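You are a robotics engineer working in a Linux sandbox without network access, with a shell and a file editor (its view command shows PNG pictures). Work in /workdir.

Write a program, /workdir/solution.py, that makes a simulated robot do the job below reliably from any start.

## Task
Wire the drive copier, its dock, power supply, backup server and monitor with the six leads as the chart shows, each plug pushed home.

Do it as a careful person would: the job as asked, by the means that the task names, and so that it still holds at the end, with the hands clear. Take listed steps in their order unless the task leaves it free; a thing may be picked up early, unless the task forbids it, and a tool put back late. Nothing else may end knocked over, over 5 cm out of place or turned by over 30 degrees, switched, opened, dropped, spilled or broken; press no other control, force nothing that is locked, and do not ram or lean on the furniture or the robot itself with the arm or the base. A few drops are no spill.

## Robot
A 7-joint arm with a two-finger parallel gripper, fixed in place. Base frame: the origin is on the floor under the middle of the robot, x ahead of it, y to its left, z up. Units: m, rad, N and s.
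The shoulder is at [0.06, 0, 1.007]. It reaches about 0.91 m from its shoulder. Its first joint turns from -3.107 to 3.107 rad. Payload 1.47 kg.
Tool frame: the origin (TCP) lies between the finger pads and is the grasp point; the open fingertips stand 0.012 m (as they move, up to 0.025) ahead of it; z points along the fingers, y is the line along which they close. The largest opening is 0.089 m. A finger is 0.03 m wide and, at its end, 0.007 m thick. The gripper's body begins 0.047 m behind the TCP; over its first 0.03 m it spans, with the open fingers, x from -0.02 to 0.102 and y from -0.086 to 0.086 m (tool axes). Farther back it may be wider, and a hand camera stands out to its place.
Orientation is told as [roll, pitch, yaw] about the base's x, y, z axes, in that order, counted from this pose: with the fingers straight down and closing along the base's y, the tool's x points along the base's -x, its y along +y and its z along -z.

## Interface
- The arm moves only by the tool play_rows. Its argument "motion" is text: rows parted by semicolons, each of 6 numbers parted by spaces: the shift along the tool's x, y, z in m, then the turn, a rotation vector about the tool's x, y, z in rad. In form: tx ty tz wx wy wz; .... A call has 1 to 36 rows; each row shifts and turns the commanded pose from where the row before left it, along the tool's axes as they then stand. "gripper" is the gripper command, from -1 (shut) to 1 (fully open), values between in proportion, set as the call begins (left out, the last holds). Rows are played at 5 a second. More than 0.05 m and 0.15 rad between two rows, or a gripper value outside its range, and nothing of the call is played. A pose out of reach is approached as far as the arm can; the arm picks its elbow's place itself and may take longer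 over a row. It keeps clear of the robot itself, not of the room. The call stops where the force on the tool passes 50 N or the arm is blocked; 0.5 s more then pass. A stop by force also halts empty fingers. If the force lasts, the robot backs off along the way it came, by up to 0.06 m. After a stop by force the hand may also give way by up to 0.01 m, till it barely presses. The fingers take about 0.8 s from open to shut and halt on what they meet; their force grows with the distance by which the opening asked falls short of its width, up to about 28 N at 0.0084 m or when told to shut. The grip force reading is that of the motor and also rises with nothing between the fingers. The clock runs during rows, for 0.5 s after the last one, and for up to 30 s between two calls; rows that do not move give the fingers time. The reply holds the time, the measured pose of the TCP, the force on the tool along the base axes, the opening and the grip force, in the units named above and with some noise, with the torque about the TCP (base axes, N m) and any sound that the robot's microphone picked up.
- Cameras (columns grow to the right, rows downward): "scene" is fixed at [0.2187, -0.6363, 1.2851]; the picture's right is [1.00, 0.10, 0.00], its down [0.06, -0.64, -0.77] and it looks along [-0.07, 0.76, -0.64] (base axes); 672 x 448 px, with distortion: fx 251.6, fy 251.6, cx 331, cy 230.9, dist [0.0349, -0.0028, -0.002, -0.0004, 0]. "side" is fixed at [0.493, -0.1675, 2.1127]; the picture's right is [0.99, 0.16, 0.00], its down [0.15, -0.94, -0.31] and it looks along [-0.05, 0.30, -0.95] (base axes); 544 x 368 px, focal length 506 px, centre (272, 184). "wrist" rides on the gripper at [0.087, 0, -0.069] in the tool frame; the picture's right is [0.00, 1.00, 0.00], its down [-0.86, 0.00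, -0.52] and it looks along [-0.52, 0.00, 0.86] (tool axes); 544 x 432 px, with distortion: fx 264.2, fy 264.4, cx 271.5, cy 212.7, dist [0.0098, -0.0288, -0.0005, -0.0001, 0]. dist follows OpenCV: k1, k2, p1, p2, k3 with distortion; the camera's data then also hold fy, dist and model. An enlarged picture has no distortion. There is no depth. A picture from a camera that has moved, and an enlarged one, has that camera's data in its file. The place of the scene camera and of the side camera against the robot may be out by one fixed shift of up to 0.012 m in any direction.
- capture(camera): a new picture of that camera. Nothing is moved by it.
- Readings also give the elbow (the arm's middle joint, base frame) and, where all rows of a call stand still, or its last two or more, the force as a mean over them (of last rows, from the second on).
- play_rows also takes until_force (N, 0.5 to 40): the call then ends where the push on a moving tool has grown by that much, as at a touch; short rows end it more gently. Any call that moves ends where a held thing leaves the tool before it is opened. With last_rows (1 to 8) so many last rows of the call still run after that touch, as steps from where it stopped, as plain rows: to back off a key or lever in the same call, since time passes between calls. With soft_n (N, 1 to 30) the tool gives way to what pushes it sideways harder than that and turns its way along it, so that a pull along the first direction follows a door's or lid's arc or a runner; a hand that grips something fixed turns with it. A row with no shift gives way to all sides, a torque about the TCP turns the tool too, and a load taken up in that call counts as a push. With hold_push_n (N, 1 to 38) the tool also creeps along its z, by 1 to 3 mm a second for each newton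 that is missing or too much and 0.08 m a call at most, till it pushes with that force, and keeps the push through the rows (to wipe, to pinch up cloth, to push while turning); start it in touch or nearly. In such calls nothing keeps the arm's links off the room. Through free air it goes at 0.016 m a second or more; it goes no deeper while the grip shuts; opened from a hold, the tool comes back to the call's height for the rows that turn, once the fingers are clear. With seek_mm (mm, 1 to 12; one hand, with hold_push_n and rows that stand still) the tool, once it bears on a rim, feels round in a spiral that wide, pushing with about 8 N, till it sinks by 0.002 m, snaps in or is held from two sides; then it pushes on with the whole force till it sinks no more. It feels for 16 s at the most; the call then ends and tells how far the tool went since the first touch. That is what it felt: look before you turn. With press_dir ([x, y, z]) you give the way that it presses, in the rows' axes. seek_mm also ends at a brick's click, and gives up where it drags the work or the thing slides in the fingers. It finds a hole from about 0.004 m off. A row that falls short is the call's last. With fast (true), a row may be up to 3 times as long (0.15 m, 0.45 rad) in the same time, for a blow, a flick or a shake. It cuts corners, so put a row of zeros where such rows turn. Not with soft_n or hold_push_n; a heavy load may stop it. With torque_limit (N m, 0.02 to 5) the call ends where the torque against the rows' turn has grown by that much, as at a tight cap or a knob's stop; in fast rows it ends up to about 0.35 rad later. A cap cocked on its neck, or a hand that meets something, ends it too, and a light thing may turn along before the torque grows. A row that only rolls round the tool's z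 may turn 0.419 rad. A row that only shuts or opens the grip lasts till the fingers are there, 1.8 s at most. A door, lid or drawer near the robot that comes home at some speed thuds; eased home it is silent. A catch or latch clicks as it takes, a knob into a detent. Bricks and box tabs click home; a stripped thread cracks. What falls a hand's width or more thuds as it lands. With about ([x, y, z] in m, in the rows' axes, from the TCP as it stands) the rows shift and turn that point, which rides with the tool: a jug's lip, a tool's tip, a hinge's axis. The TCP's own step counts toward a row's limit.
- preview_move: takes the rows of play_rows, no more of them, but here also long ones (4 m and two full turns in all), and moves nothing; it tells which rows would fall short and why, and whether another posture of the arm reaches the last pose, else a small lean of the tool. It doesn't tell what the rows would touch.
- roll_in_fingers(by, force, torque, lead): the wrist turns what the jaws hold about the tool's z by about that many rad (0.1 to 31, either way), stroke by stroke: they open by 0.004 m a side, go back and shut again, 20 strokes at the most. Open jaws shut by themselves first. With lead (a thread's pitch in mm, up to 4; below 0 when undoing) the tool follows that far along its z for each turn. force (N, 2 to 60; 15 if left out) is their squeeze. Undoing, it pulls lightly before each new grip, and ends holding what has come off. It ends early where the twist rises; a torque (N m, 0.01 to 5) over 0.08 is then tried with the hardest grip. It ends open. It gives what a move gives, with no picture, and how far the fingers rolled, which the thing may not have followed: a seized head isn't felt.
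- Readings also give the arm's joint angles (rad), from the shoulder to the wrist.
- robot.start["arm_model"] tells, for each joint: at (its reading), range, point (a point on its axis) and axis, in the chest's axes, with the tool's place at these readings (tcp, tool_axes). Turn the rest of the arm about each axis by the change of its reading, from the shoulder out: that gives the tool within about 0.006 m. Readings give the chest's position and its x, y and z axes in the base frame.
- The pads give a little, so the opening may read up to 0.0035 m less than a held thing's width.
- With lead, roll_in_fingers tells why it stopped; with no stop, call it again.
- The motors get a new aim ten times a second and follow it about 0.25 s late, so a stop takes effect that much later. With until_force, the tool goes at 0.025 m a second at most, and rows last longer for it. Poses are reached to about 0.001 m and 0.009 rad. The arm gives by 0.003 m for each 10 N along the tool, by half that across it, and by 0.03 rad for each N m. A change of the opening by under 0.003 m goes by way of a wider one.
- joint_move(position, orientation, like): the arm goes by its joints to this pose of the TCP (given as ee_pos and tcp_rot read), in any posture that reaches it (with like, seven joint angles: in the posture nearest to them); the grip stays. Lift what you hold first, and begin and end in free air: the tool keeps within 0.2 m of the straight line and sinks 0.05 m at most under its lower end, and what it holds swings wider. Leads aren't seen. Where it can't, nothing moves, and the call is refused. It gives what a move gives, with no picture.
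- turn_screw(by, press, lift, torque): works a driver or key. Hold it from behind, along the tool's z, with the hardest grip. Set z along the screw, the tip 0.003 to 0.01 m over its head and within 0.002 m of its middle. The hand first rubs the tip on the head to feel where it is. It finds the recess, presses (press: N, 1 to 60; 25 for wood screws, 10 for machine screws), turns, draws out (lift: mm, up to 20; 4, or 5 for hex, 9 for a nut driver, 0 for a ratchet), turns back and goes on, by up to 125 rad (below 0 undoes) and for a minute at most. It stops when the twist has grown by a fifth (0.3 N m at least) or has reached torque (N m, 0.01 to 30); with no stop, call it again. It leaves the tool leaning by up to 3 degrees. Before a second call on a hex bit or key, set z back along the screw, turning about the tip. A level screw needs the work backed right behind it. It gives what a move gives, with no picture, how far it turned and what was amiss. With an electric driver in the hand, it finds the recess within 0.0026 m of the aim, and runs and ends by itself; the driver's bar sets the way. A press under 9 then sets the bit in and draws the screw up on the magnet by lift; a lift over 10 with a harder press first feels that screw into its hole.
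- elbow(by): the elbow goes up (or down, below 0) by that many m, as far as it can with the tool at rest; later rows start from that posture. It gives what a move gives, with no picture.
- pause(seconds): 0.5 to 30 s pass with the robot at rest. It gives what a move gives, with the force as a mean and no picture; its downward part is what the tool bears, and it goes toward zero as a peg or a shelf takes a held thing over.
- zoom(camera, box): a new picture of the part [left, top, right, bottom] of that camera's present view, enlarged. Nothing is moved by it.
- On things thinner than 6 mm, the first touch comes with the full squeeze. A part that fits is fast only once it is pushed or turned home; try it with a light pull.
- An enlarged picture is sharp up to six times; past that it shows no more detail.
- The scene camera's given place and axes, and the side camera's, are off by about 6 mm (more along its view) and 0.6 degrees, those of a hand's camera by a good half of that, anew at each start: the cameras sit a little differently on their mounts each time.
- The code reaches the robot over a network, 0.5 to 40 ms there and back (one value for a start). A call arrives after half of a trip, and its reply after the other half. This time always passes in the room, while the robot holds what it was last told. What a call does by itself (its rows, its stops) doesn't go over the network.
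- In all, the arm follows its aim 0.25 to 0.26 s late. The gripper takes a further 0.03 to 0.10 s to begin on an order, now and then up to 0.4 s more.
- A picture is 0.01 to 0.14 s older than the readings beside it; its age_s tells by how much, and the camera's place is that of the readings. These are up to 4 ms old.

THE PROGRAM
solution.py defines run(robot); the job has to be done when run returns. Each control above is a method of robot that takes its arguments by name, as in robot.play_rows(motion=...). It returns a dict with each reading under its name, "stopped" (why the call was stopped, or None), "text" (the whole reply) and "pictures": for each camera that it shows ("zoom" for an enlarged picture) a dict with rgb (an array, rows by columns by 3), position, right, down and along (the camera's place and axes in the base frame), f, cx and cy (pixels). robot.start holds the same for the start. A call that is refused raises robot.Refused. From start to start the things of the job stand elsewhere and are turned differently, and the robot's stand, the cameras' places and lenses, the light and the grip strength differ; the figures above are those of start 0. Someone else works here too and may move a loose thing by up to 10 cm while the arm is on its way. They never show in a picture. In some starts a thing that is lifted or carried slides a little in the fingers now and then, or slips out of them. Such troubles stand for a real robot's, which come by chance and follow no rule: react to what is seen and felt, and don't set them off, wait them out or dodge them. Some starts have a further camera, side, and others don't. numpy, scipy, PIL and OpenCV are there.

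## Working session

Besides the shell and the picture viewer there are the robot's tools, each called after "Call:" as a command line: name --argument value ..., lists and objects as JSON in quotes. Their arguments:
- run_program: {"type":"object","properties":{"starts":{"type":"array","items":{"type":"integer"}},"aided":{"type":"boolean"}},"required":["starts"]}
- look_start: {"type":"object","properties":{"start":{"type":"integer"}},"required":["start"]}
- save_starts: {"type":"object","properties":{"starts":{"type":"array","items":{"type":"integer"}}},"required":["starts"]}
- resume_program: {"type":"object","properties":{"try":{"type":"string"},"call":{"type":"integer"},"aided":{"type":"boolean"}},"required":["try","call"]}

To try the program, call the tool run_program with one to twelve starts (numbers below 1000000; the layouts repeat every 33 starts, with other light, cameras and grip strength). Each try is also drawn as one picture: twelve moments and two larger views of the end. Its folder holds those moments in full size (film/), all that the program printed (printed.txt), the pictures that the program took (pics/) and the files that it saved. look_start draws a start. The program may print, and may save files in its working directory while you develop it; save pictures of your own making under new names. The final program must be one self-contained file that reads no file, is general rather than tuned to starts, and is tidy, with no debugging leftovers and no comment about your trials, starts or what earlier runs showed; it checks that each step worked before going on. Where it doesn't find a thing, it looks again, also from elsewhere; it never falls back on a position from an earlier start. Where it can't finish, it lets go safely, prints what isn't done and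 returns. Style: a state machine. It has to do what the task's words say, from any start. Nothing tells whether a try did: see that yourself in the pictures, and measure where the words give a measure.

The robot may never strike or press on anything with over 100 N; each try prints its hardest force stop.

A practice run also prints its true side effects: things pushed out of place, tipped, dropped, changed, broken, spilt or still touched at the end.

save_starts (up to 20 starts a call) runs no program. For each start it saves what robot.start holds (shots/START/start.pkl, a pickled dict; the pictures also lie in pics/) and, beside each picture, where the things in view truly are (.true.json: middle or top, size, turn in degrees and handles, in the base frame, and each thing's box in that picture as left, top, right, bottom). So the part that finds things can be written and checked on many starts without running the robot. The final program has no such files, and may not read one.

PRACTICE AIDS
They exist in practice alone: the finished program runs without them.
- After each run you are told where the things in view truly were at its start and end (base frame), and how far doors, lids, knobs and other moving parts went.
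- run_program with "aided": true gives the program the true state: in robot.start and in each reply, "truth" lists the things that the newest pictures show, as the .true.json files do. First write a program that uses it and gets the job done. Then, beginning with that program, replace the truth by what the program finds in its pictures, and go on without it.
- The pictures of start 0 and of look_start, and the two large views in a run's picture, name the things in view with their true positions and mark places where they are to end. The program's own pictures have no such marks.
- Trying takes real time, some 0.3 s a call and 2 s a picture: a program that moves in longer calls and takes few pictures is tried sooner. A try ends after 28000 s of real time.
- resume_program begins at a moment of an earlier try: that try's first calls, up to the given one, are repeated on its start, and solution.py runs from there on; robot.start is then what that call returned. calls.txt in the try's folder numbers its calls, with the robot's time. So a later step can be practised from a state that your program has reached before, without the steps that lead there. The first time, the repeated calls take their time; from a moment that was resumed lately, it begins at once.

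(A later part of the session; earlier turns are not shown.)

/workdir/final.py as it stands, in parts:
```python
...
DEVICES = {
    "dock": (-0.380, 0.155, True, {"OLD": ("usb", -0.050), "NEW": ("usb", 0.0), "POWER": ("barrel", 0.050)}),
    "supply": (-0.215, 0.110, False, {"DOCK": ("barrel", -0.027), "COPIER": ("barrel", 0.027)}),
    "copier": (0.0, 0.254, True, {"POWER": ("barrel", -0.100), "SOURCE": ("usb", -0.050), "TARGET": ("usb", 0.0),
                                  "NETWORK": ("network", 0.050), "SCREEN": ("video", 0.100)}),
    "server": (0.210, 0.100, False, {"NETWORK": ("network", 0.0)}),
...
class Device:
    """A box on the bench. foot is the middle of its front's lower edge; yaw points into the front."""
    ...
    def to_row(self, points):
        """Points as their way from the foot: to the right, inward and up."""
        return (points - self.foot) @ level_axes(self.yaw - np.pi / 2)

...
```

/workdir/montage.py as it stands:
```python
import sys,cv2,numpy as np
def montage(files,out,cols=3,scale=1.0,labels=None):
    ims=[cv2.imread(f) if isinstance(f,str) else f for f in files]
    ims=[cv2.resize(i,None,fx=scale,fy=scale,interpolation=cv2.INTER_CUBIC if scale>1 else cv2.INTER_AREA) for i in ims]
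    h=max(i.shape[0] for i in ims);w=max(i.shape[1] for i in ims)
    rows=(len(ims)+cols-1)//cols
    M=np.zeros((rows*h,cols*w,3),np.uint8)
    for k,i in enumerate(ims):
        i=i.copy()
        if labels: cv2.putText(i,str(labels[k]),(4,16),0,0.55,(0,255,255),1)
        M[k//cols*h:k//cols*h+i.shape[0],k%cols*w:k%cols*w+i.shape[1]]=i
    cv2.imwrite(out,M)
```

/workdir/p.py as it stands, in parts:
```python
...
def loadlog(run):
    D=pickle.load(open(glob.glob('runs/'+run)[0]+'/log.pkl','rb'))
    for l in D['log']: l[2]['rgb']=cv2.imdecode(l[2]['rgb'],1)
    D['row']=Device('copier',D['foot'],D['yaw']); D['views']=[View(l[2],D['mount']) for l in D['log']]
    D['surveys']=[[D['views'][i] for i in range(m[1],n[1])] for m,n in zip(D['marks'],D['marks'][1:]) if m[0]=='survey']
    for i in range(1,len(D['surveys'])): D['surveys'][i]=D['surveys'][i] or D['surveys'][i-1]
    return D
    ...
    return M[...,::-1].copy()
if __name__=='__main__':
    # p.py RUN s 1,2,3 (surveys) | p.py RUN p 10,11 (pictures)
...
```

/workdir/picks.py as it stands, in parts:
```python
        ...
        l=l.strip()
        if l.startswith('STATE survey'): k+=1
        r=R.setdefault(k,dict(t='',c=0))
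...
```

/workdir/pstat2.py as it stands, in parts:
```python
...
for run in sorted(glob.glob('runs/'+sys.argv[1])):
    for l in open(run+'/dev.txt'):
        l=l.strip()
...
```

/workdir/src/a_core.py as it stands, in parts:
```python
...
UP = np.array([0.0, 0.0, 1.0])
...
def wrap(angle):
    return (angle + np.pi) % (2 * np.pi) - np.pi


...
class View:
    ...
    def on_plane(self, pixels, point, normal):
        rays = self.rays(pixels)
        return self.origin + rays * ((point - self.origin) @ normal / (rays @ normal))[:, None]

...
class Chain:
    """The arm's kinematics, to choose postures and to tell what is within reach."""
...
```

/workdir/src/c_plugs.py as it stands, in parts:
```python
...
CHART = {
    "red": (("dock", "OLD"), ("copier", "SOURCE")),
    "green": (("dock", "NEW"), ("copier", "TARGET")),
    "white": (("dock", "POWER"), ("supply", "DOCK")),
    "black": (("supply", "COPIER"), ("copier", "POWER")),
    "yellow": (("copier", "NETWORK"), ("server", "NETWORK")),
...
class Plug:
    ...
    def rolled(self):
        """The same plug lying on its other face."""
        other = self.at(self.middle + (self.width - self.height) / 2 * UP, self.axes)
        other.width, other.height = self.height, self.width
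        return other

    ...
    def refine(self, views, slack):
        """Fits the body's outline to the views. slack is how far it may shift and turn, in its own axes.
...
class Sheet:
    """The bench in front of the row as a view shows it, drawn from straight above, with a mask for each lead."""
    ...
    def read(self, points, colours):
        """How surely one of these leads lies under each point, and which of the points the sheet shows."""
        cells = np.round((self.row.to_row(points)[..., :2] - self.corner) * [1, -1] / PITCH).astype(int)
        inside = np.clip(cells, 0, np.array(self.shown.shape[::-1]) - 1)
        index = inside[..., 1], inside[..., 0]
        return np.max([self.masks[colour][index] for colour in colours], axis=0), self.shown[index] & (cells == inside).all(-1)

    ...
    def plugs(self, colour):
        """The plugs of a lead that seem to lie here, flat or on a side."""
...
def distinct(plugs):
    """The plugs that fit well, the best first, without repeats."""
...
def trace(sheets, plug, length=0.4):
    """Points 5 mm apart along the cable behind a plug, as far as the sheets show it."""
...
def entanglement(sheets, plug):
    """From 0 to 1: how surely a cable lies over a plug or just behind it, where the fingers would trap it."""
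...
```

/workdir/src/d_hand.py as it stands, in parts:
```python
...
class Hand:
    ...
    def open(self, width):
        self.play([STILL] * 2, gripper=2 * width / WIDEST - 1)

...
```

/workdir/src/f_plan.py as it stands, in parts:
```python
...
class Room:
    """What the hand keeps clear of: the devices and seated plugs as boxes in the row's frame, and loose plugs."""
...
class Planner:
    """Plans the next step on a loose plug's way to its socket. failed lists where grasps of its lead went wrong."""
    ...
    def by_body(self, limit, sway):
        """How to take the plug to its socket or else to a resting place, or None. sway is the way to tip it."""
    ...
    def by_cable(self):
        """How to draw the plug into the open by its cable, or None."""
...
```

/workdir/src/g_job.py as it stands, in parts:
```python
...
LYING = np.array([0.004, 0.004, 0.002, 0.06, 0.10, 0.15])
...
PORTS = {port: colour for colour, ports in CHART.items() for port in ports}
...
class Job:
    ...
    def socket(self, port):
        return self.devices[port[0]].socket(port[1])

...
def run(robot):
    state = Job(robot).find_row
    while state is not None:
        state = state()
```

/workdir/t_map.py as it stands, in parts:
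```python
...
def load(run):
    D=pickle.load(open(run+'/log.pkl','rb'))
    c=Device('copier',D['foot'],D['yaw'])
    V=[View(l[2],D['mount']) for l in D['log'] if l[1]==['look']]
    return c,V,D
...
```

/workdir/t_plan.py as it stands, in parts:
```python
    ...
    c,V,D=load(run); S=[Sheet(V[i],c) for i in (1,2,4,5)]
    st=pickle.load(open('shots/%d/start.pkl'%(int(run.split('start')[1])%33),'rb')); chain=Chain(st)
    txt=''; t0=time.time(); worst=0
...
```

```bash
        return self.grasp if self.plan else self.survey

    def grasp(self):
        hand, grasp, by_cable = self.hand, self.plan.grasp, self.plan.pull is not None
        self.felt, self.way = None, []
        hand.open(grasp.opening)
        if not hand.swing(grasp.position + HOVER * UP, grasp.axes, [self.plan.joints]):
            return self.give_up
        hand.move(grasp.position + 0.025 * UP, grasp.axes, step=0.015, still=2)
        hand.move(grasp.position - 0.002 * by_cable * UP, grasp.axes, step=0.003, until_force=3)
        if hand.position[2] - grasp.position[2] > (0.002 if by_cable else 0.005):
            return self.give_up
        if hand.reply["stopped"] and not by_cable:
            hand.move(hand.position + 0.001 * UP)
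        hand.play([STILL] * 5, gripper=-1)
        if by_cable:
            return self.pull_cable if 0.0012 < hand.width < 0.0075 else self.give_up
        self.held = between_pads(self.plug, hand.position, hand.axes, grasp.style.along)
        if self.holds(self.plug):
            return self.carry
        if self.holds(self.plug.rolled()):
            self.felt = self.plug.rolled()
        return self.carry if self.felt is None and self.plan.place is not None and hand.width > 0.008 else self.give_up

    def give_up(self):
        if self.felt is None:
            self.failed[self.plug.colour].append(self.plan.grasp.position)
        self.let_go()
        self.plan = None
        return self.survey

    def pull_cable(self):
        """Draws a plug into the open by its cable."""
        hand, start = self.hand, self.hand.position
        hand.move(start + DRAG_HEIGHT * UP, step=0.005, until_force=4)
        hand.move(start + DRAG_HEIGHT * UP + self.plan.pull, step=0.005, until_force=4)
        hand.move(np.r_[hand.position[:2], start[2] + 0.002], step=0.003, until_force=3)
        self.pulls[self.plug.colour] += 1
        self.let_go()
        return self.survey

    def carry(self):
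        hand, place = self.hand, self.plan.place
        goal = (self.socket(self.port), self.plan.socket_axes) if place is None else (place.middle, level_axes(place.yaw))
        if not self.goes(way_aloft(self.room, self.held, hand.position, hand.axes, *goal)):
            self.snags[self.port] += hand.width > 0.006
            return self.put_back
        self.pushes = 0
        return self.align if place is None else self.lay_down

    def lay_down(self):
        hand, place = self.hand, self.plan.place
        self.goes([pose_holding(self.held, place.middle + 0.015 * UP, place.axes)])
        hand.move(*pose_holding(self.held, place.middle + 0.0005 * UP, place.axes), step=0.003, until_force=3)
        self.tips[place.colour] += place.on_side
        self.let_go()
        return self.survey

    def put_back(self):
        """Takes a plug that can't go on back the way it came, and sets it down."""
        hand = self.hand
        for position, axes in reversed(self.way[1:4]):
            if hand.width < 0.006 or not hand.move(position, axes, step=0.02, until_force=6):
                break
        if hand.width > 0.006:
            drop = self.plug_in_hand().middle[2] - self.plug.height / 2 - self.row.foot[2]
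            hand.move(hand.position - drop * UP, step=0.004, until_force=3)
        return self.give_up

    def align(self):
        """Brings the plug before its socket and makes up for any slide in the fingers."""
        if not self.goes([self.pose_before_socket(0.022)]):
            return self.put_back
        self.hand.settle()
        held, seen = self.held, self.measure_in_hand()
        slide, _, rise = held.axes.T @ (seen.middle + HALF_BODY * (seen.axes[:, 0] - held.axes[:, 0]) - held.middle)
        if seen.fit > 0.55:
            moved = abs(rise) > 0.0035 or np.linalg.norm(turn_vector(seen.axes @ held.axes.T)) > deg(10)
            self.held = seen if moved or self.pushes == 1 else held.at(held.middle + slide * held.axes[:, 0], held.axes)
        return self.push if self.goes([self.pose_before_socket(0.003)]) else self.put_back

    def push(self):
        hand = self.hand
        if self.press([STILL] * 3, 20, seek_mm=5 if self.pushes == 0 else 6):
            return self.release
        gap = (self.plug_at_home(self.port).middle - self.plug_in_hand().middle) @ self.row.inward
        if gap < self.plug.tip - 0.004 and self.rock_home():
            return self.release
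        hand.move(hand.position - 0.02 * self.row.inward, step=0.004)
        self.pushes += 1
        return self.align if self.pushes < len(PUSHES) and self.holds(self.plug) else self.put_back

    def release(self):
        hand, colour = self.hand, self.plug.colour
        self.seated.add(self.port)
        self.seats[self.port] = self.plug, self.plan, self.held
        self.failed[colour], self.pulls[colour], self.snags[self.port] = [], 0, 0
        hand.open(max(hand.width, self.plug.width) + 0.008)
        hand.move(hand.position + 0.06 * UP - 0.04 * self.row.inward, step=0.015, still=0)
        return self.survey

    def gaps_at(self, device):
        """For each of a device's sockets that shows its plug: how far the plug stands out from home."""
        hand, room, gaps = self.hand, self.room_around(None), {}
        ports = [(device.name, label) for label in device.sockets if (device.name, label) in self.seats]
        for tilts, swings in (((15, 25, 35, 45), (0, 20, -20)), ((45, 35, 53), (30, -30, 0))):
            unseen = [port for port in ports if port not in gaps]
            if unseen and hand.perch(device.foot + SOCKET_HEIGHT * UP - 0.02 * device.inward, 0.27, device.yaw + deg(swings),
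                                     deg(tilts), lambda *pose: room.clearance(*pose, hand.width) > 0.02):
                for port in unseen:
                    home = self.plug_at_home(port)
                    view = hand.look(home.surroundings(0.032))
                    guesses = [home.at(home.middle - gap * device.inward, home.axes) for gap in (0.0, 0.005, 0.01)]
                    plug = max(guesses, key=lambda guess: guess.refine([view], SEATED))
                    if plug.fit > 0.45:
                        gaps[port] = (home.middle - plug.middle) @ device.inward
        return gaps

    def verify(self):
        """Looks at every plug that was put in, to see that it still is home."""
        self.checks += 1
        devices = sorted(self.devices.values(), key=lambda device: device.place)
        gaps = {port: gap for device in devices for port, gap in self.gaps_at(device).items()}
        self.seated, self.plan = {port for port, gap in gaps.items() if gap < 0.0025}, None
        if self.checks >= MOST_CHECKS:
            return self.finish
        if gaps.keys() - self.seated:
            self.port = max(gaps, key=gaps.get)
            return self.reseat
        pending = [port for port in PORTS if port not in self.seated and self.tries[port] < MOST_TRIES]
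        return self.survey if pending else self.finish

    def reseat(self):
        """Takes hold of a plug that stands out of its socket and pushes it home again."""
        hand = self.hand
        self.plug, self.plan, self.held = self.seats[self.port]
        position, axes = pose_holding(self.held, self.plug_at_home(self.port).middle - 0.007 * self.row.inward, self.plan.socket_axes)
        hand.open(self.plug.width + 0.014)
        if hand.swing(position + HOVER * UP - 0.03 * self.row.inward, axes):
            if hand.move(position, axes, step=0.004, until_force=3):
                hand.play([STILL] * 5, gripper=-1)
                if hand.width > 0.008 and not self.press([STILL] * 8, 20):
                    self.rock_home()
            hand.open(self.plug.width + 0.014)
            hand.move(hand.position + 0.06 * UP - 0.04 * self.row.inward, step=0.015, still=0)
        return self.verify

    def finish(self):
        self.hand.rise(self.hand.free_height + 0.05)
        for (device, label), colour in PORTS.items():
            if (device, label) not in self.seated:
                print(f"Not done: the {colour} lead is not in the {device}'s {label} socket.")
        return None


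def run(robot):
    state = Job(robot).find_row
    while state is not None:
        state = state()
E
python3 - <<'E'
s=open('/workdir/src/x_job.py').read()
s=s.replace("def _m(self,held):\n    r=_mih(self,held); h=self.held","def _m(self):\n    r=_mih(self); h=self.held")
s=s.replace("job.plug_in_hand(job.held)","job.plug_in_hand()").replace("'retake':'R'","'reseat':'R'")
s=s.replace("{k[1]:round(v*1e3,1) for k,v in r.items()}","' '.join('%s %.1f'%(k[1],v*1e3) for k,v in r.items())")
s=s.replace("np.degrees(np.arcsin(p.axes[2,1])),p.fit)","np.degrees(np.arcsin(p.axes[2,1])),p.fit)+' side'*p.on_side")
s=s.replace("def _truth(job","""_rh=Job.rock_home
def _r(self):
    p=self.plug_in_hand(); g=(self.plug_at_home(self.port).middle-p.middle)@self.row.inward; r=_rh(self); out('  = rock from %.1f'%(g*1e3),r); self.story+='k'; return r
Job.rock_home=_r
_bb=Planner.by_body
def _b(self,limit,sway):
    t=_tm.time(); r=_bb(self,limit,sway); e=entanglement(self.sheets,self.plug)
    if e>0.1 or r is None: out('  = by_body limit %.1f tangle %.2f'%(limit,e),r is not None,'%.0fs'%(_tm.time()-t))
    return r
Planner.by_body=_b
def _truth(job""")
s=s.replace("story=''","job.story=''").replace("story+=","job.story+=").replace("self.job.story","self.story").replace(",story)",",job.story)")
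s=s.replace("'%s%s%.0f/%.2f'%(p.colour[0],","'%s%s%.0f/%.2f'%(p.colour[0].upper() if p.on_side else p.colour[0],")
s=s.replace("{'lay_down':'L',","{'lay_down':'T' if job.plug and job.plug.on_side else 'L',")
open('/workdir/src/x_job.py','w').write(s)
E
./mk.sh; grep -n "story" src/x_job.py | cut -c1-140; which pyflakes flake8 pylint
```

```text
1625 solution.py
15:    p=self.plug_in_hand(); g=(self.plug_at_home(self.port).middle-p.middle)@self.row.inward; r=_rh(self); out('  = rock from %.1f'%(g*1e3
35:    robot=Spy(robot); job=Job(robot); state=job.find_row; marks=[]; t0=_tm.time(); job.story=''; k=-1
42:            if name=='choose' and nxt!='verify': job.story+=' %s%s'%(k,PORTS[job.port][0])
46:                else: job.story+='?'; out('  = no plug or no plan',_pl(job,job.plug))
50:            job.story+={'lay_down':'T' if job.plug and job.plug.on_side else 'L','release':'+','give_up':'x','put_back':'B','push':'p','p
52:        out(_tb.format_exc()); job.story+=' CRASH'
53:    out('STORY',len(job.seated),job.story); print(len(job.seated),re.sub(r' \d+\wp\+','.',job.story))which: no pyflakes in (/usr/local/sbin:/usr/local/bin:/usr/sbin:/usr/bin:/sbin:/bin)
which: no flake8 in (/usr/local/sbin:/usr/local/bin:/usr/sbin:/usr/bin:/sbin:/bin)
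which: no pylint in (/usr/local/sbin:/usr/local/bin:/usr/sbin:/usr/bin:/sbin:/bin)
```

```bash
cd /workdir && cat > t_case.py <<'E'
# t_case.py RUN k:colour ... : finder + planner on logged picks
from p import *
import time
def case(D,run,k,col,verbose=True):
    row=D['row']; st=pickle.load(open('shots/%d/start.pkl'%(int(run.split('start')[1])%33),'rb')); chain=Chain(st)
    S=[Sheet(v,row) for v in D['surveys'][k]]; kk=-1; V=[]
    for m,n in zip(D['marks'],D['marks'][1:]):
        kk+=m[0]=='survey'
        if kk==k and m[0]=='inspect': V=D['views'][m[1]:n[1]]
    L=open(glob.glob('runs/'+run)[0]+'/dev.txt').read().split('STATE survey'); seated=[]
    for part in L[1:k+1]:
        if 'STATE release' in part: seated.append(eval(part.split('= chose')[1].split('\n')[0].split('fit ')[1][5:].replace('side','')))
    sock=lambda d,l: Device(d,row.foot+DEVICES[d][0]*row.right,row.yaw).socket(l)
    loose={c:[p for p in distinct([p for sh in S for p in sh.plugs(c)]) if row.to_row(p.middle)[1]<-0.012][:2-sum(PORTS[s]==c for s in seated)] for c in CHART}
    colour=[c for c in CHART if c[0]==col][0]; txt='%s/%d '%(run[-3:],k)
    for p in loose[colour]:
        room=Room(row,[row.to_row(sock(*s))[0] for s in seated],[o for ps in loose.values() for o in ps if o is not p])
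        txt+='| %s y%.0f %.2f%s'%((row.to_row(p.middle)[:2]*1e3).round(),np.degrees(wrap(p.yaw-row.yaw)),p.fit,' side'*p.on_side); sheets=S
        if V and np.linalg.norm(V[0].on_plane(V[0].size/2,row.foot,UP)[0]-p.middle)<0.025:
            shapes=sorted((p,p.rolled()),key=lambda s:s.on_side); fits=[s.refine(V,LYING) for s in shapes]; p=shapes[int(fits[1]>fits[0]+0.1)]
            txt+=' stereo %.2f/%.2f'%tuple(fits); sheets=[Sheet(V[0],row)]+S
        port=[q for q in CHART[colour] if q not in seated][-1]; t=time.time()
        P=Planner(chain,room,sheets,p,sock(*port),[]); pl=P.by_body(4.3,1) or P.by_cable() or P.by_body(np.inf,1)
        txt+=' tangle %.2f trace %d'%(entanglement(sheets,p),len(trace(sheets,p)))
        if pl is None: txt+=' NONE'
        else:
            g=pl.grasp; s=g.style; txt+=' t%.0f s%.0f c%.1f '%(*np.degrees([s.tilt,s.skew]),g.cost)
            txt+='pull %s by %s'%((row.to_row(g.plug.middle)[:2]*1e3).round(),(row.to_row(row.foot+pl.pull)[:2]*1e3).round()) if pl.pull is not None else 'direct' if pl.place is None else 'via %s y%.0f'%((row.to_row(pl.place.middle)*1e3).round(),np.degrees(wrap(pl.place.yaw-row.yaw)))
        txt+=' %.0fs '%(time.time()-t)
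    print(txt,flush=True)
if __name__=='__main__':
    for a in sys.argv[1:]:
        if ':' not in a: run=a; D=loadlog(run)
        else: case(D,run,int(a.split(':')[0]),a.split(':')[1])
E
export OMP_NUM_THREADS=1 OPENBLAS_NUM_THREADS=1
(timeout 500 python3 t_case.py 019_start100 0:r 0:y 4:p 6:p 24:p 019_start103 10:g 12:r 14:r 27:r 019_start104 11:r 12:r 13:r 14:r > /tmp/a0 2>&1 & timeout 500 python3 t_case.py 019_start102 6:p 10:p 019_start99 11:b 12:b 019_start106 3:p 7:w 019_start101 0:w 26:w 31:w 019_start105 5:w 6:w > /tmp/a1 2>&1; wait); cat /tmp/a0 /tmp/a1 | cut -c1-260
```

```text
100/0 | [-309. -107.] y81 0.99 tangle 0.00 trace 80 t45 s0 c0.0 direct 0s | [-300.  -56.] y81 0.99 tangle 0.00 trace 80 t45 s-24 c1.2 direct 0s 
100/0 | [ 228. -117.] y117 0.98 tangle 0.00 trace 80 t15 s0 c0.0 pull [281. -94.] by [ 31. -74.] 3s | [205. -70.] y116 0.98 tangle 0.00 trace 80 t45 s0 c2.3 via [ 100. -115.    6.] y60 1s 
100/4 | [ 250. -136.] y11 0.90 side stereo 0.34/0.91 tangle 0.00 trace 80 t0 s0 c1.2 via [ 295. -130.   19.] y-60 1s 
100/6 | [252. -82.] y73 0.93 side stereo 0.39/0.88 tangle 0.00 trace 80 t0 s0 c1.5 via [ 295. -145.   18.] y-60 1s 
100/24 | [ 265. -122.] y18 0.97 side tangle 0.00 trace 22 t0 s0 c0.1 via [ 295. -115.   18.] y-60 1s 
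103/10 | [-315. -222.] y107 0.94 tangle 0.00 trace 62 t45 s0 c0.0 direct 0s | [  -4. -116.] y-6 0.79 side stereo 0.21/0.91 tangle 0.00 trace 16 t0 s0 c0.9 via [  25. -115.   18.] y-30 2s 
103/12 | [-388.  -47.] y90 0.96 stereo 0.93/0.53 tangle 1.00 trace 80 t45 s0 c1.1 pull [-96. -72.] by [ -57. -139.] 3s | [-388.  -98.] y103 0.95 tangle 0.00 trace 80 t38 s0 c0.4 direct 0s 
103/14 | [-409.  -38.] y102 0.85 stereo 0.81/0.62 tangle 0.80 trace 80 t15 s0 c0.0 pull [-176.  -96.] by [   0. -150.] 3s 
103/27 | [-409.  -38.] y102 0.88 stereo 0.83/0.63 tangle 0.80 trace 80 t15 s0 c0.0 pull [-176.  -96.] by [   0. -150.] 3s 
104/11 | [-361.  -78.] y107 0.73 stereo 0.84/0.46 tangle 1.00 trace 80 t15 s0 c0.0 pull [-220.  -76.] by [  57. -139.] 3s 
104/12 | [-270.  -75.] y80 0.93 stereo 0.77/0.51 tangle 0.00 trace 80 t15 s0 c0.2 pull [-223.  -83.] by [ 31. -74.] 5s 
104/13 | [-228.  -73.] y69 0.79 stereo 0.81/0.33 tangle 1.00 trace 80 t15 s0 c0.0 pull [-148. -110.] by [ -57. -139.] 3s 
104/14 | [-283.  -71.] y71 0.96 side stereo 0.41/0.92 tangle 0.00 trace 80 t0 s0 c0.3 via [-215. -145.   18.] y0 2s 
102/6 | [ 146. -142.] y84 0.84 stereo 0.89/0.57 tangle 1.00 trace 80 t15 s0 c0.0 pull [ 204. -148.] by [102.  42.] 3s | [ 134. -184.] y78 0.59 tangle 1.00 trace 80 t15 s0 c0.0 pull [ 181. -195.] by [106. 106.] 3s 
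102/10 | [ 172. -191.] y69 0.91 tangle 0.00 trace 34 t53 s-12 c0.8 direct 0s | [ 258. -108.] y27 0.73 stereo 0.69/0.49 tangle 1.00 trace 41 t53 s0 c0.3 direct 2s 
t99/11 | [-253. -129.] y91 0.84 stereo 0.86/0.86 tangle 1.00 trace 19 t30 s0 c1.1 pull [-206. -122.] by [150.   0.] 1s 
t99/12 | [-200. -118.] y86 0.74 stereo 0.77/0.77 tangle 1.00 trace 20 t45 s0 c1.9 pull [-127.  -71.] by [139. -57.] 1s 
106/3 | [103. -79.] y55 0.76 stereo 0.82/0.46 tangle 0.80 trace 80 t15 s0 c0.0 pull [ 133. -101.] by [ 31. -74.] 4s 
106/7 | [-96. -86.] y97 0.76 tangle 0.00 trace 73 t15 s0 c0.0 pull [ -9. -82.] by [  42. -102.] 3s | [-102.  -34.] y97 0.70 stereo 0.82/0.82 tangle 1.00 trace 72 t30 s0 c0.1 pull [ 27. -81.] by [   0. -150.] 2s 
101/0 | [ 77. -98.] y124 0.85 tangle 0.00 trace 80 t30 s-12 c0.9 direct 0s | [ 47. -55.] y124 0.82 tangle 0.00 trace 33 t45 s0 c2.3 via [  10. -115.    6.] y60 2s 
101/26 | [-295. -134.] y177 0.78 stereo 0.82/0.82 tangle 0.30 trace 32 t30 s0 c1.7 pull [-314. -100.] by [  57. -139.] 1s 
101/31 | [-302. -157.] y-111 0.57 stereo 0.66/0.66 tangle 1.00 trace 6 t45 s0 c5.0 direct 1s 
105/5 | [-154. -169.] y88 0.82 stereo 0.81/0.81 tangle 0.10 trace 67 t15 s0 c0.9 pull [-80. -93.] by [150.  -0.] 3s 
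105/6 | [-127. -115.] y103 0.82 stereo 0.82/0.82 tangle 0.00 trace 27 t45 s0 c0.2 direct 0s 
```

```bash
cd /workdir && ls && cat mk.sh && wc -l src/*.py solution.py
```

```text
final.py
geo.py
kin.py
layouts.pkl
layouts.py
m.py
mk.sh
montage.py
p.py
picks.py
pics
pstat.py
pstat2.py
pushes.py
q.py
rows.pkl
runs
s.py
shots
solution.py
src
src_v1
src_v2
start0
t_bench.py
t_case.py
t_find.py
t_map.py
t_mask.py
t_o.py
t_plan.py
t_seat.py
v
x_base.py
#!/bin/bash
cd /workdir
cat src/a_core.py src/b_bench.py src/c_plugs.py src/d_hand.py src/e_survey.py src/f_plan.py src/g_job.py > final.py
if [ "$1" = final ]; then cp final.py solution.py; else cat final.py src/x_dev.py src/x_job.py > solution.py; fi
python3 -c "import solution" && wc -l solution.py
   195 src/a_core.py
   207 src/b_bench.py
   284 src/c_plugs.py
   119 src/d_hand.py
    54 src/e_survey.py
   299 src/f_plan.py
   379 src/g_job.py
    46 src/x_arm.py
    32 src/x_dev.py
    32 src/x_e1.py
    16 src/x_e2.py
    20 src/x_e3.py
    11 src/x_e4.py
    16 src/x_e5.py
    56 src/x_job.py
    19 src/x_s2.py
    87 src/x_survey.py
  1625 solution.py
  3497 total
```

```bash
cd /workdir && cat src/a_core.py src/b_bench.py
```

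```text
from collections import Counter, namedtuple
from copy import copy
from functools import cache, cached_property
from heapq import heappop, heappush
from itertools import islice, product, takewhile

import cv2
import numpy as np
from scipy.optimize import least_squares
from scipy.spatial.transform import Rotation

UP = np.array([0.0, 0.0, 1.0])
deg = np.radians


# ---------------------------------------------------------------- geometry

def turn(vector):
    """The rotation matrix of a rotation vector."""
    return cv2.Rodrigues(np.asarray(vector, float))[0]


def turn_vector(matrix):
    return Rotation.from_matrix(matrix).as_rotvec()


def wrap(angle):
    return (angle + np.pi) % (2 * np.pi) - np.pi


def heading(yaw):
    return np.array([np.cos(yaw), np.sin(yaw), 0.0])


def yaw_of(vector):
    return np.arctan2(vector[1], vector[0])


def level_axes(yaw):
    """Columns: ahead, left, up."""
    return turn(UP * yaw)


def hand_axes(yaw, tilt=0.0, roll=0.0):
    """Tool axes with the camera's side toward yaw and the fingers swung that way by tilt."""
    return level_axes(yaw) @ turn([roll, 0, 0]) @ turn([0, -tilt, 0]) @ np.diag([1.0, -1.0, -1.0])


TOOL_AT_ZERO = np.diag([-1.0, 1.0, -1.0])


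def axes_of_reading(angles):
    return Rotation.from_euler("xyz", angles).as_matrix() @ TOOL_AT_ZERO


def reading_of_axes(axes):
    return Rotation.from_matrix(axes @ TOOL_AT_ZERO).as_euler("xyz")


class View:
    """A picture with its camera. mount is the camera's shift and turn against its given place."""

    def __init__(self, picture, mount=None):
        self.rgb = np.ascontiguousarray(picture["rgb"])
        self.size = np.array(self.rgb.shape[1::-1])
        self.focal = np.array([picture["f"], picture.get("fy", picture["f"])], float)
        self.centre = np.array([picture["cx"], picture["cy"]], float) - 0.5
        self.dist = np.array(picture.get("dist", np.zeros(5)), float)
        self.given_origin = np.array(picture["position"], float)
        u, _, vt = np.linalg.svd(np.array([picture[k] for k in ("right", "down", "along")], float).T)
        self.given_axes = u @ vt
        self.set_mount(np.zeros(6) if mount is None else mount)

    def set_mount(self, mount):
        self.origin = self.given_origin + self.given_axes @ mount[:3]
        self.axes = self.given_axes @ turn(mount[3:])

    def project(self, points):
        """Pixels of points; those behind the camera or far off its axis land outside the picture."""
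        local = (np.asarray(points) - self.origin) @ self.axes
        depth = np.maximum(local[..., 2], 1e-6)
        x, y = local[..., 0] / depth, local[..., 1] / depth
        if self.dist.any():
            k1, k2, p1, p2, k3 = self.dist
            r2 = np.minimum(x * x + y * y, 2.7)
            gain = 1 + r2 * (k1 + r2 * (k2 + r2 * k3))
            xy = np.clip(x * y, -2.7, 2.7)
            x, y = (x * gain + 2 * p1 * xy + p2 * (r2 + 2 * np.minimum(x * x, 2.7)),
                    y * gain + 2 * p2 * xy + p1 * (r2 + 2 * np.minimum(y * y, 2.7)))
        return np.clip(np.stack([x, y], -1) * self.focal + self.centre, -9999, 9999)

    def rays(self, pixels):
        flat = (np.asarray(pixels, float).reshape(-1, 1, 2) - self.centre) / self.focal
        if self.dist.any():
            flat = cv2.undistortPoints(flat, np.eye(3), self.dist)
        return np.c_[flat[:, 0], np.ones(len(flat))] @ self.axes.T

    def on_plane(self, pixels, point, normal):
        rays = self.rays(pixels)
        return self.origin + rays * ((point - self.origin) @ normal / (rays @ normal))[:, None]

    def pixel_size(self, point):
        return (point - self.origin) @ self.axes[:, 2] / self.focal[0]

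    def shows(self, pixels, margin=0):
        return ((pixels >= margin) & (pixels <= self.size - 1 - margin)).all(-1)

    def sample(self, points, image=None):
        """The picture at a grid of points, and which of them it shows."""
        pixels = self.project(points).astype(np.float32)
        image = self.rgb if image is None else image
        values = cv2.remap(image, pixels, None, cv2.INTER_LINEAR, borderMode=cv2.BORDER_REPLICATE)
        return values, self.shows(pixels)


def grid(origin, across, down):
    """Points origin + across[j] + down[i]."""
    return origin + down[:, None, :] + across[None, :, :]


ARM_LENGTH, WRIST_LENGTH, WRIST_OFFSET = 0.646, 0.247, 0.076


class Chain:
    """The arm's kinematics, to choose postures and to tell what is within reach."""

    def __init__(self, start):
        model, chest = start["arm_model"], np.array(start["chest position"])
        self.at, self.range = np.array(model["at"]), np.array(model["range"])
        self.points = np.array(model["point"]) + chest
        self.directions = np.array([a / np.linalg.norm(a) for a in model["axis"]])
        self.tcp, self.tool_axes = np.array(model["tcp"]) + chest, np.array(model["tool_axes"]).T
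        self.shoulder = self.points[1]

    def forward(self, joints):
        """TCP, tool axes, and each joint's point and axis."""
        rotation, shift, points, directions = np.eye(3), np.zeros(3), [], []
        for point, direction, change in zip(self.points, self.directions, joints - self.at):
            points.append(rotation @ point + shift)
            directions.append(rotation @ direction)
            step = turn(direction * change)
            shift = shift + rotation @ (point - step @ point)
            rotation = rotation @ step
        return rotation @ self.tcp + shift, rotation @ self.tool_axes, np.array(points), np.array(directions)

    def solve(self, position, axes, joints, steps=30):
        """Joint angles for a pose, searched from joints on, or None."""
        joints = np.array(joints, float)
        low, high = self.range[:, 0] + 0.15, self.range[:, 1] - 0.15
        for _ in range(steps):
            tcp, tool, points, directions = self.forward(joints)
            error = np.r_[position - tcp, 0.3 * turn_vector(axes @ tool.T)]
            if np.linalg.norm(error) < 3e-4:
                return joints
            jacobian = np.r_[np.cross(directions, tcp - points).T, 0.3 * directions.T]
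            for _ in range(2):
                step = jacobian.T @ np.linalg.solve(jacobian @ jacobian.T + 1e-4 * np.eye(6), error)
                jacobian[:, (joints <= low) & (step < 0) | (joints >= high) & (step > 0)] = 0
            joints = np.clip(joints + step * min(1.0, 0.3 / max(np.abs(step).max(), 1e-9)), low, high)
        return None

    def is_roomy(self, joints):
        elbow, wrist = self.forward(joints)[2][[3, 5]] - self.shoulder
        return elbow[2] > 0.0 and np.hypot(*wrist[:2]) > 0.17

    def spare_reach(self, position, axes):
        """How much farther the arm could stretch at a pose."""
        wrist = position - WRIST_LENGTH * axes[:, 2] - self.shoulder
        along = wrist @ axes[:, 2]
        return ARM_LENGTH - np.hypot(along, np.sqrt(wrist @ wrist - along ** 2) - WRIST_OFFSET)

    def postures(self, position, axes):
        """Yields roomy elbow-up postures for a pose, the plainest first."""
        if self.spare_reach(position, axes) < 0:
            return
        wrist = position - WRIST_LENGTH * axes[:, 2] - self.shoulder
        twist = wrap(yaw_of(wrist) - yaw_of(np.cross(UP, axes[:, 1])))
        for swing, bend in ((0.0, 0.8), (0.0, -0.8), (0.6, 0.8), (-0.6, 0.8), (0.6, -0.8), (-0.6, -0.8)):
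            for roll in (twist, -twist) if abs(twist) > 2.3 else (twist,):
                seed = [yaw_of(wrist) - swing, 0.4, swing, 1.9, 0.0, bend, np.clip(roll, -2.7, 2.7)]
                joints = self.solve(position, axes, seed)
                if joints is not None and self.is_roomy(joints):
                    yield joints

    def follow(self, joints, poses):
        """The posture after going through the poses on straight lines, or None if the arm gets stuck."""
        for position, axes in poses:
            start, tool = self.forward(joints)[:2]
            twist = turn_vector(tool.T @ axes)
            count = int(max(np.linalg.norm(position - start) / 0.1, np.linalg.norm(twist) / 0.4)) + 1
            for part in np.arange(1, count + 1) / count:
                joints = self.solve(start + part * (position - start), tool @ turn(part * twist), joints, 12)
                if joints is None or not self.is_roomy(joints):
                    return None
        return joints


# ---------------------------------------------------------------- the devices and their sockets

USUAL_BENCH = 0.74
SOCKET_HEIGHT = 0.034
BOX_HEIGHT, BOX_DEPTH = 0.085, 0.115
RIM = 0.0008
HOLES = {"usb": (0.0130, 0.0055), "barrel": (0.0060, 0.0060), "network": (0.0128, 0.0090), "video": (0.0150, 0.0055)}

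# Each device's place along the row (to the right of the copier's middle), its width, whether its
# front is dark, and its sockets with their kind and their place from the front's middle.
DEVICES = {
    "dock": (-0.380, 0.155, True, {"OLD": ("usb", -0.050), "NEW": ("usb", 0.0), "POWER": ("barrel", 0.050)}),
    "supply": (-0.215, 0.110, False, {"DOCK": ("barrel", -0.027), "COPIER": ("barrel", 0.027)}),
    "copier": (0.0, 0.254, True, {"POWER": ("barrel", -0.100), "SOURCE": ("usb", -0.050), "TARGET": ("usb", 0.0),
                                  "NETWORK": ("network", 0.050), "SCREEN": ("video", 0.100)}),
    "server": (0.210, 0.100, False, {"NETWORK": ("network", 0.0)}),
    "monitor": (0.365, 0.147, True, {"SCREEN": ("video", -0.020)}),
}


class Device:
    """A box on the bench. foot is the middle of its front's lower edge; yaw points into the front."""

    def __init__(self, name, foot, yaw):
        self.name, self.foot, self.yaw = name, np.array(foot), yaw
        self.place, self.width, self.dark, self.sockets = DEVICES[name]
        self.views = []

    @property
    def inward(self):
        return heading(self.yaw)

    @property
    def right(self):
        return heading(self.yaw - np.pi / 2)

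    def to_row(self, points):
        """Points as their way from the foot: to the right, inward and up."""
        return (points - self.foot) @ level_axes(self.yaw - np.pi / 2)

    def from_row(self, points):
        return self.foot + points @ level_axes(self.yaw - np.pi / 2).T

    def socket(self, label):
        return self.foot + self.sockets[label][1] * self.right + SOCKET_HEIGHT * UP

    def patch(self, view, middle, half, pitch):
        """The front around a point as seen square on, in the colour that reflections spoil least."""
        across, down = (np.arange(-round(h / pitch), round(h / pitch) + 1)[:, None] * pitch for h in half)
        rgb, shown = view.sample(grid(middle, across * self.right, -down * UP))
        return rgb.min(2).astype(np.float32), shown


def detail(image, sigma):
    return image - cv2.GaussianBlur(image, (0, 0), sigma)


def socket_template(kind, dark, pitch):
    """A socket as it looks square on: a dark hole in a light rim."""
    half = np.array(HOLES[kind]) / 2
    x, y = np.meshgrid(*(np.arange(-round((h + 0.003) / pitch), round((h + 0.003) / pitch) + 1) * pitch for h in half))
    out = np.hypot(x, y) - half[0] if kind == "barrel" else np.maximum(np.abs(x) - half[0], np.abs(y) - half[1])
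    drawn = np.clip(out / pitch + 0.5, 0, 1) - dark * 0.9 * np.clip((out - RIM) / pitch + 0.5, 0, 1)
    return detail(cv2.GaussianBlur(drawn.astype(np.float32), (0, 0), 0.0004 / pitch), 0.0015 / pitch)


def search_front(device, reach, swing):
    """Moves the device, by up to reach and swing, to where its sockets show best in its views.

    Gives their mean likeness there.
    """
    pitch, half = 0.0004, np.array([device.width / 2 + 2 * reach, 0.015 + 1.5 * reach])
    middle = device.foot + SOCKET_HEIGHT * UP
    steps = np.arange(-reach, reach + 0.001, 0.002)
    across, depth, rise, yaw = (a.ravel()[:, None] for a in np.meshgrid(
        steps, steps, np.arange(-0.008, 0.009, 0.002), np.arange(-swing, swing + 0.001, deg(1.5))))
    shifts = across * device.right + depth * device.inward + rise * UP
    total = 0.0
    for view in device.views:
        image = detail(device.patch(view, middle, half, pitch)[0], 0.0015 / pitch)
        for kind, place in device.sockets.values():
            template = socket_template(kind, device.dark, pitch)
            likeness = cv2.matchTemplate(image, template, cv2.TM_CCOEFF_NORMED)
            likeness = cv2.GaussianBlur(cv2.dilate(np.maximum(likeness, 0), np.ones((13, 13))), (0, 0), 2)
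            rays = middle - view.origin + shifts + place * (np.cos(yaw) * device.right + np.sin(yaw) * device.inward)
            seen = rays * ((middle - view.origin) @ device.inward / (rays @ device.inward))[:, None]
            seen += view.origin - middle
            rows, columns = (np.clip(along / pitch + size / 2, 0, size - 1).astype(int)
                             for along, size in zip((-seen[:, 2], seen @ device.right), likeness.shape))
            total = total + likeness[rows, columns]
    best = np.argmax(total)
    device.foot, device.yaw = device.foot + shifts[best], device.yaw + yaw[best, 0]
    return total[best] / len(device.views) / len(device.sockets)


def best_match(image, template):
    """The template's offset from the image's middle in pixels, and how alike they are there."""
    match = cv2.matchTemplate(image, template, cv2.TM_CCOEFF_NORMED)
    _, likeness, _, (x, y) = cv2.minMaxLoc(match)
    if not (0 < x < match.shape[1] - 1 and 0 < y < match.shape[0] - 1):
        return np.zeros(2), 0.0
    fine = [(a - c) / (2 * min(a - 2 * b + c, -1e-9)) for a, b, c in (match[y, x - 1:x + 2], match[y - 1:y + 2, x])]
    return np.array([x, y]) + fine - (np.array(match.shape[::-1]) - 1) / 2, likeness


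def sight_socket(device, label, view, reach):
    """The pixel of a socket's middle, or None."""
    pitch, kind = 0.00015, device.sockets[label][0]
    middle = device.socket(label)
    image, shown = device.patch(view, middle, np.array(HOLES[kind]) / 2 + 0.003 + reach, pitch)
    offset, likeness = best_match(detail(image, 0.0015 / pitch), socket_template(kind, device.dark, pitch))
    if likeness < 0.5 or shown.mean() < 0.8:
        return None
    return view.project(middle + pitch * (offset[0] * device.right - offset[1] * UP))


def sight_lettering(device, first, second):
    """Pairs of pixels at which two views show the same bit of the lettering on a front."""
    pitch, half, pairs = 0.00025, np.array([0.009, 0.007]), []
    for height in (0.052, 0.067):
        for place in np.arange(-device.width / 2 + 0.016, device.width / 2 - 0.015, 0.017):
            middle = device.foot + place * device.right + height * UP
            template, shown = device.patch(first, middle, half, pitch)
            image, also = device.patch(second, middle, half + 0.004, pitch)
            if not (shown.all() and also.all()) or np.diff(template, axis=1).std() < 2.5:
                continue
            offset, likeness = best_match(detail(image, 6), detail(template, 6))
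            if likeness > 0.8:
                moved = middle + pitch * (offset[0] * device.right - offset[1] * UP)
                pairs.append((first.project(middle), second.project(moved)))
    return np.array(pairs).reshape(-1, 2, 2)


def adjust(devices, mount, reach):
    """Fits the row of devices and the camera's mount to all views of the fronts.

    Gives the mount and, for each device, its sockets' worst miss (infinite if one went unseen).
    """
    sights, ties = [], []
    for device in devices:
        sights += [(device, label, view, sight_socket(device, label, view, reach))
                   for view in device.views for label in device.sockets]
        ties += [(device, a, b, sight_lettering(device, a, b)) for a, b in zip(device.views, device.views[1:])]

    def miss(device, label, view, pixel):
        return view.on_plane(pixel, device.foot, device.inward)[0] - device.socket(label)

    def residuals(x):
        for device, (across, depth) in zip(devices, x[10:].reshape(-1, 2)):
            device.yaw = x[9]
            device.foot = x[6:9] + (device.place + across) * device.right + depth * device.inward
            for view in device.views:
                view.set_mount(x[:6])
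        errors = [miss(*sight) / 0.0001 for sight in sights if sight[3] is not None]
        errors += [(a.on_plane(pairs[:, 0], device.foot, device.inward)
                    - b.on_plane(pairs[:, 1], device.foot, device.inward)).ravel() / 0.0002
                   for device, a, b, pairs in ties if len(pairs)]
        return np.concatenate(errors + [x[:3] / 0.004, x[3:6] / 0.008, x[10:] / 0.0003])

    first = devices[0]
    offsets = [((d.foot - first.foot) @ first.right - d.place, (d.foot - first.foot) @ first.inward) for d in devices]
    x = least_squares(residuals, np.r_[mount, first.foot, first.yaw, np.ravel(offsets)],
                      loss="soft_l1", x_scale=0.01, max_nfev=60).x
    residuals(x)
    return x[:6], {device: max(np.inf if s[3] is None else np.linalg.norm(miss(*s)) for s in sights if s[0] is device)
                   for device in devices}


def blue_outlines(view):
    hsv = cv2.cvtColor(cv2.GaussianBlur(view.rgb, (0, 0), 1.0), cv2.COLOR_RGB2HSV)
    mask = cv2.morphologyEx(cv2.inRange(hsv, (98, 85, 22), (122, 255, 255)), cv2.MORPH_CLOSE, np.ones((3, 3)))
    outlines = cv2.findContours(mask, cv2.RETR_EXTERNAL, cv2.CHAIN_APPROX_NONE)[0]
    return [outline[:, 0] for outline in sorted(outlines, key=cv2.contourArea, reverse=True)[:4]]


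def spot_copier(views, shoulder):
    """Roughly where the largest blue thing within reach is, or None."""
    best, largest = None, 0.004
    for view in views:
        for outline in blue_outlines(view):
            point = view.on_plane(outline.mean(0), (USUAL_BENCH + 0.05) * UP, UP)[0]
            depth = (point - view.origin) @ view.axes[:, 2]
            area = cv2.contourArea(outline) * (depth / view.focal[0]) ** 2
            if depth > 0 and area > largest and np.hypot(*(point - shoulder)[:2]) < 0.9:
                best, largest = point, area
    return best


def fit_copier(view, middle, yaw):
    """The copier from its outline in a view from above, or None."""
    outlines = blue_outlines(view)
    if not outlines or not view.shows(outlines[0], 2).all():
        return None
    angles = np.arange(32) * np.pi / 16
    directions = np.array([np.cos(angles), np.sin(angles)])
    extent = (outlines[0] @ directions).max(0)
    corners = np.array([[a, b, c] for a in (0, BOX_DEPTH) for b in (-0.127, 0.127) for c in (0.004, 0.080)])

    def residuals(x):
        return (view.project(x[:3] + corners @ level_axes(x[3]).T) @ directions).max(0) - extent

    foot = middle - 0.05 * (heading(yaw) + UP)
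    fit = min((least_squares(residuals, np.r_[foot, yaw + swing], loss="soft_l1", x_scale=[0.01, 0.01, 0.01, 0.1])
               for swing in (0.0, 0.6, -0.6)), key=lambda result: result.cost)
    return Device("copier", fit.x[:3], fit.x[3]) if np.median(np.abs(fit.fun)) < 3 else None
```

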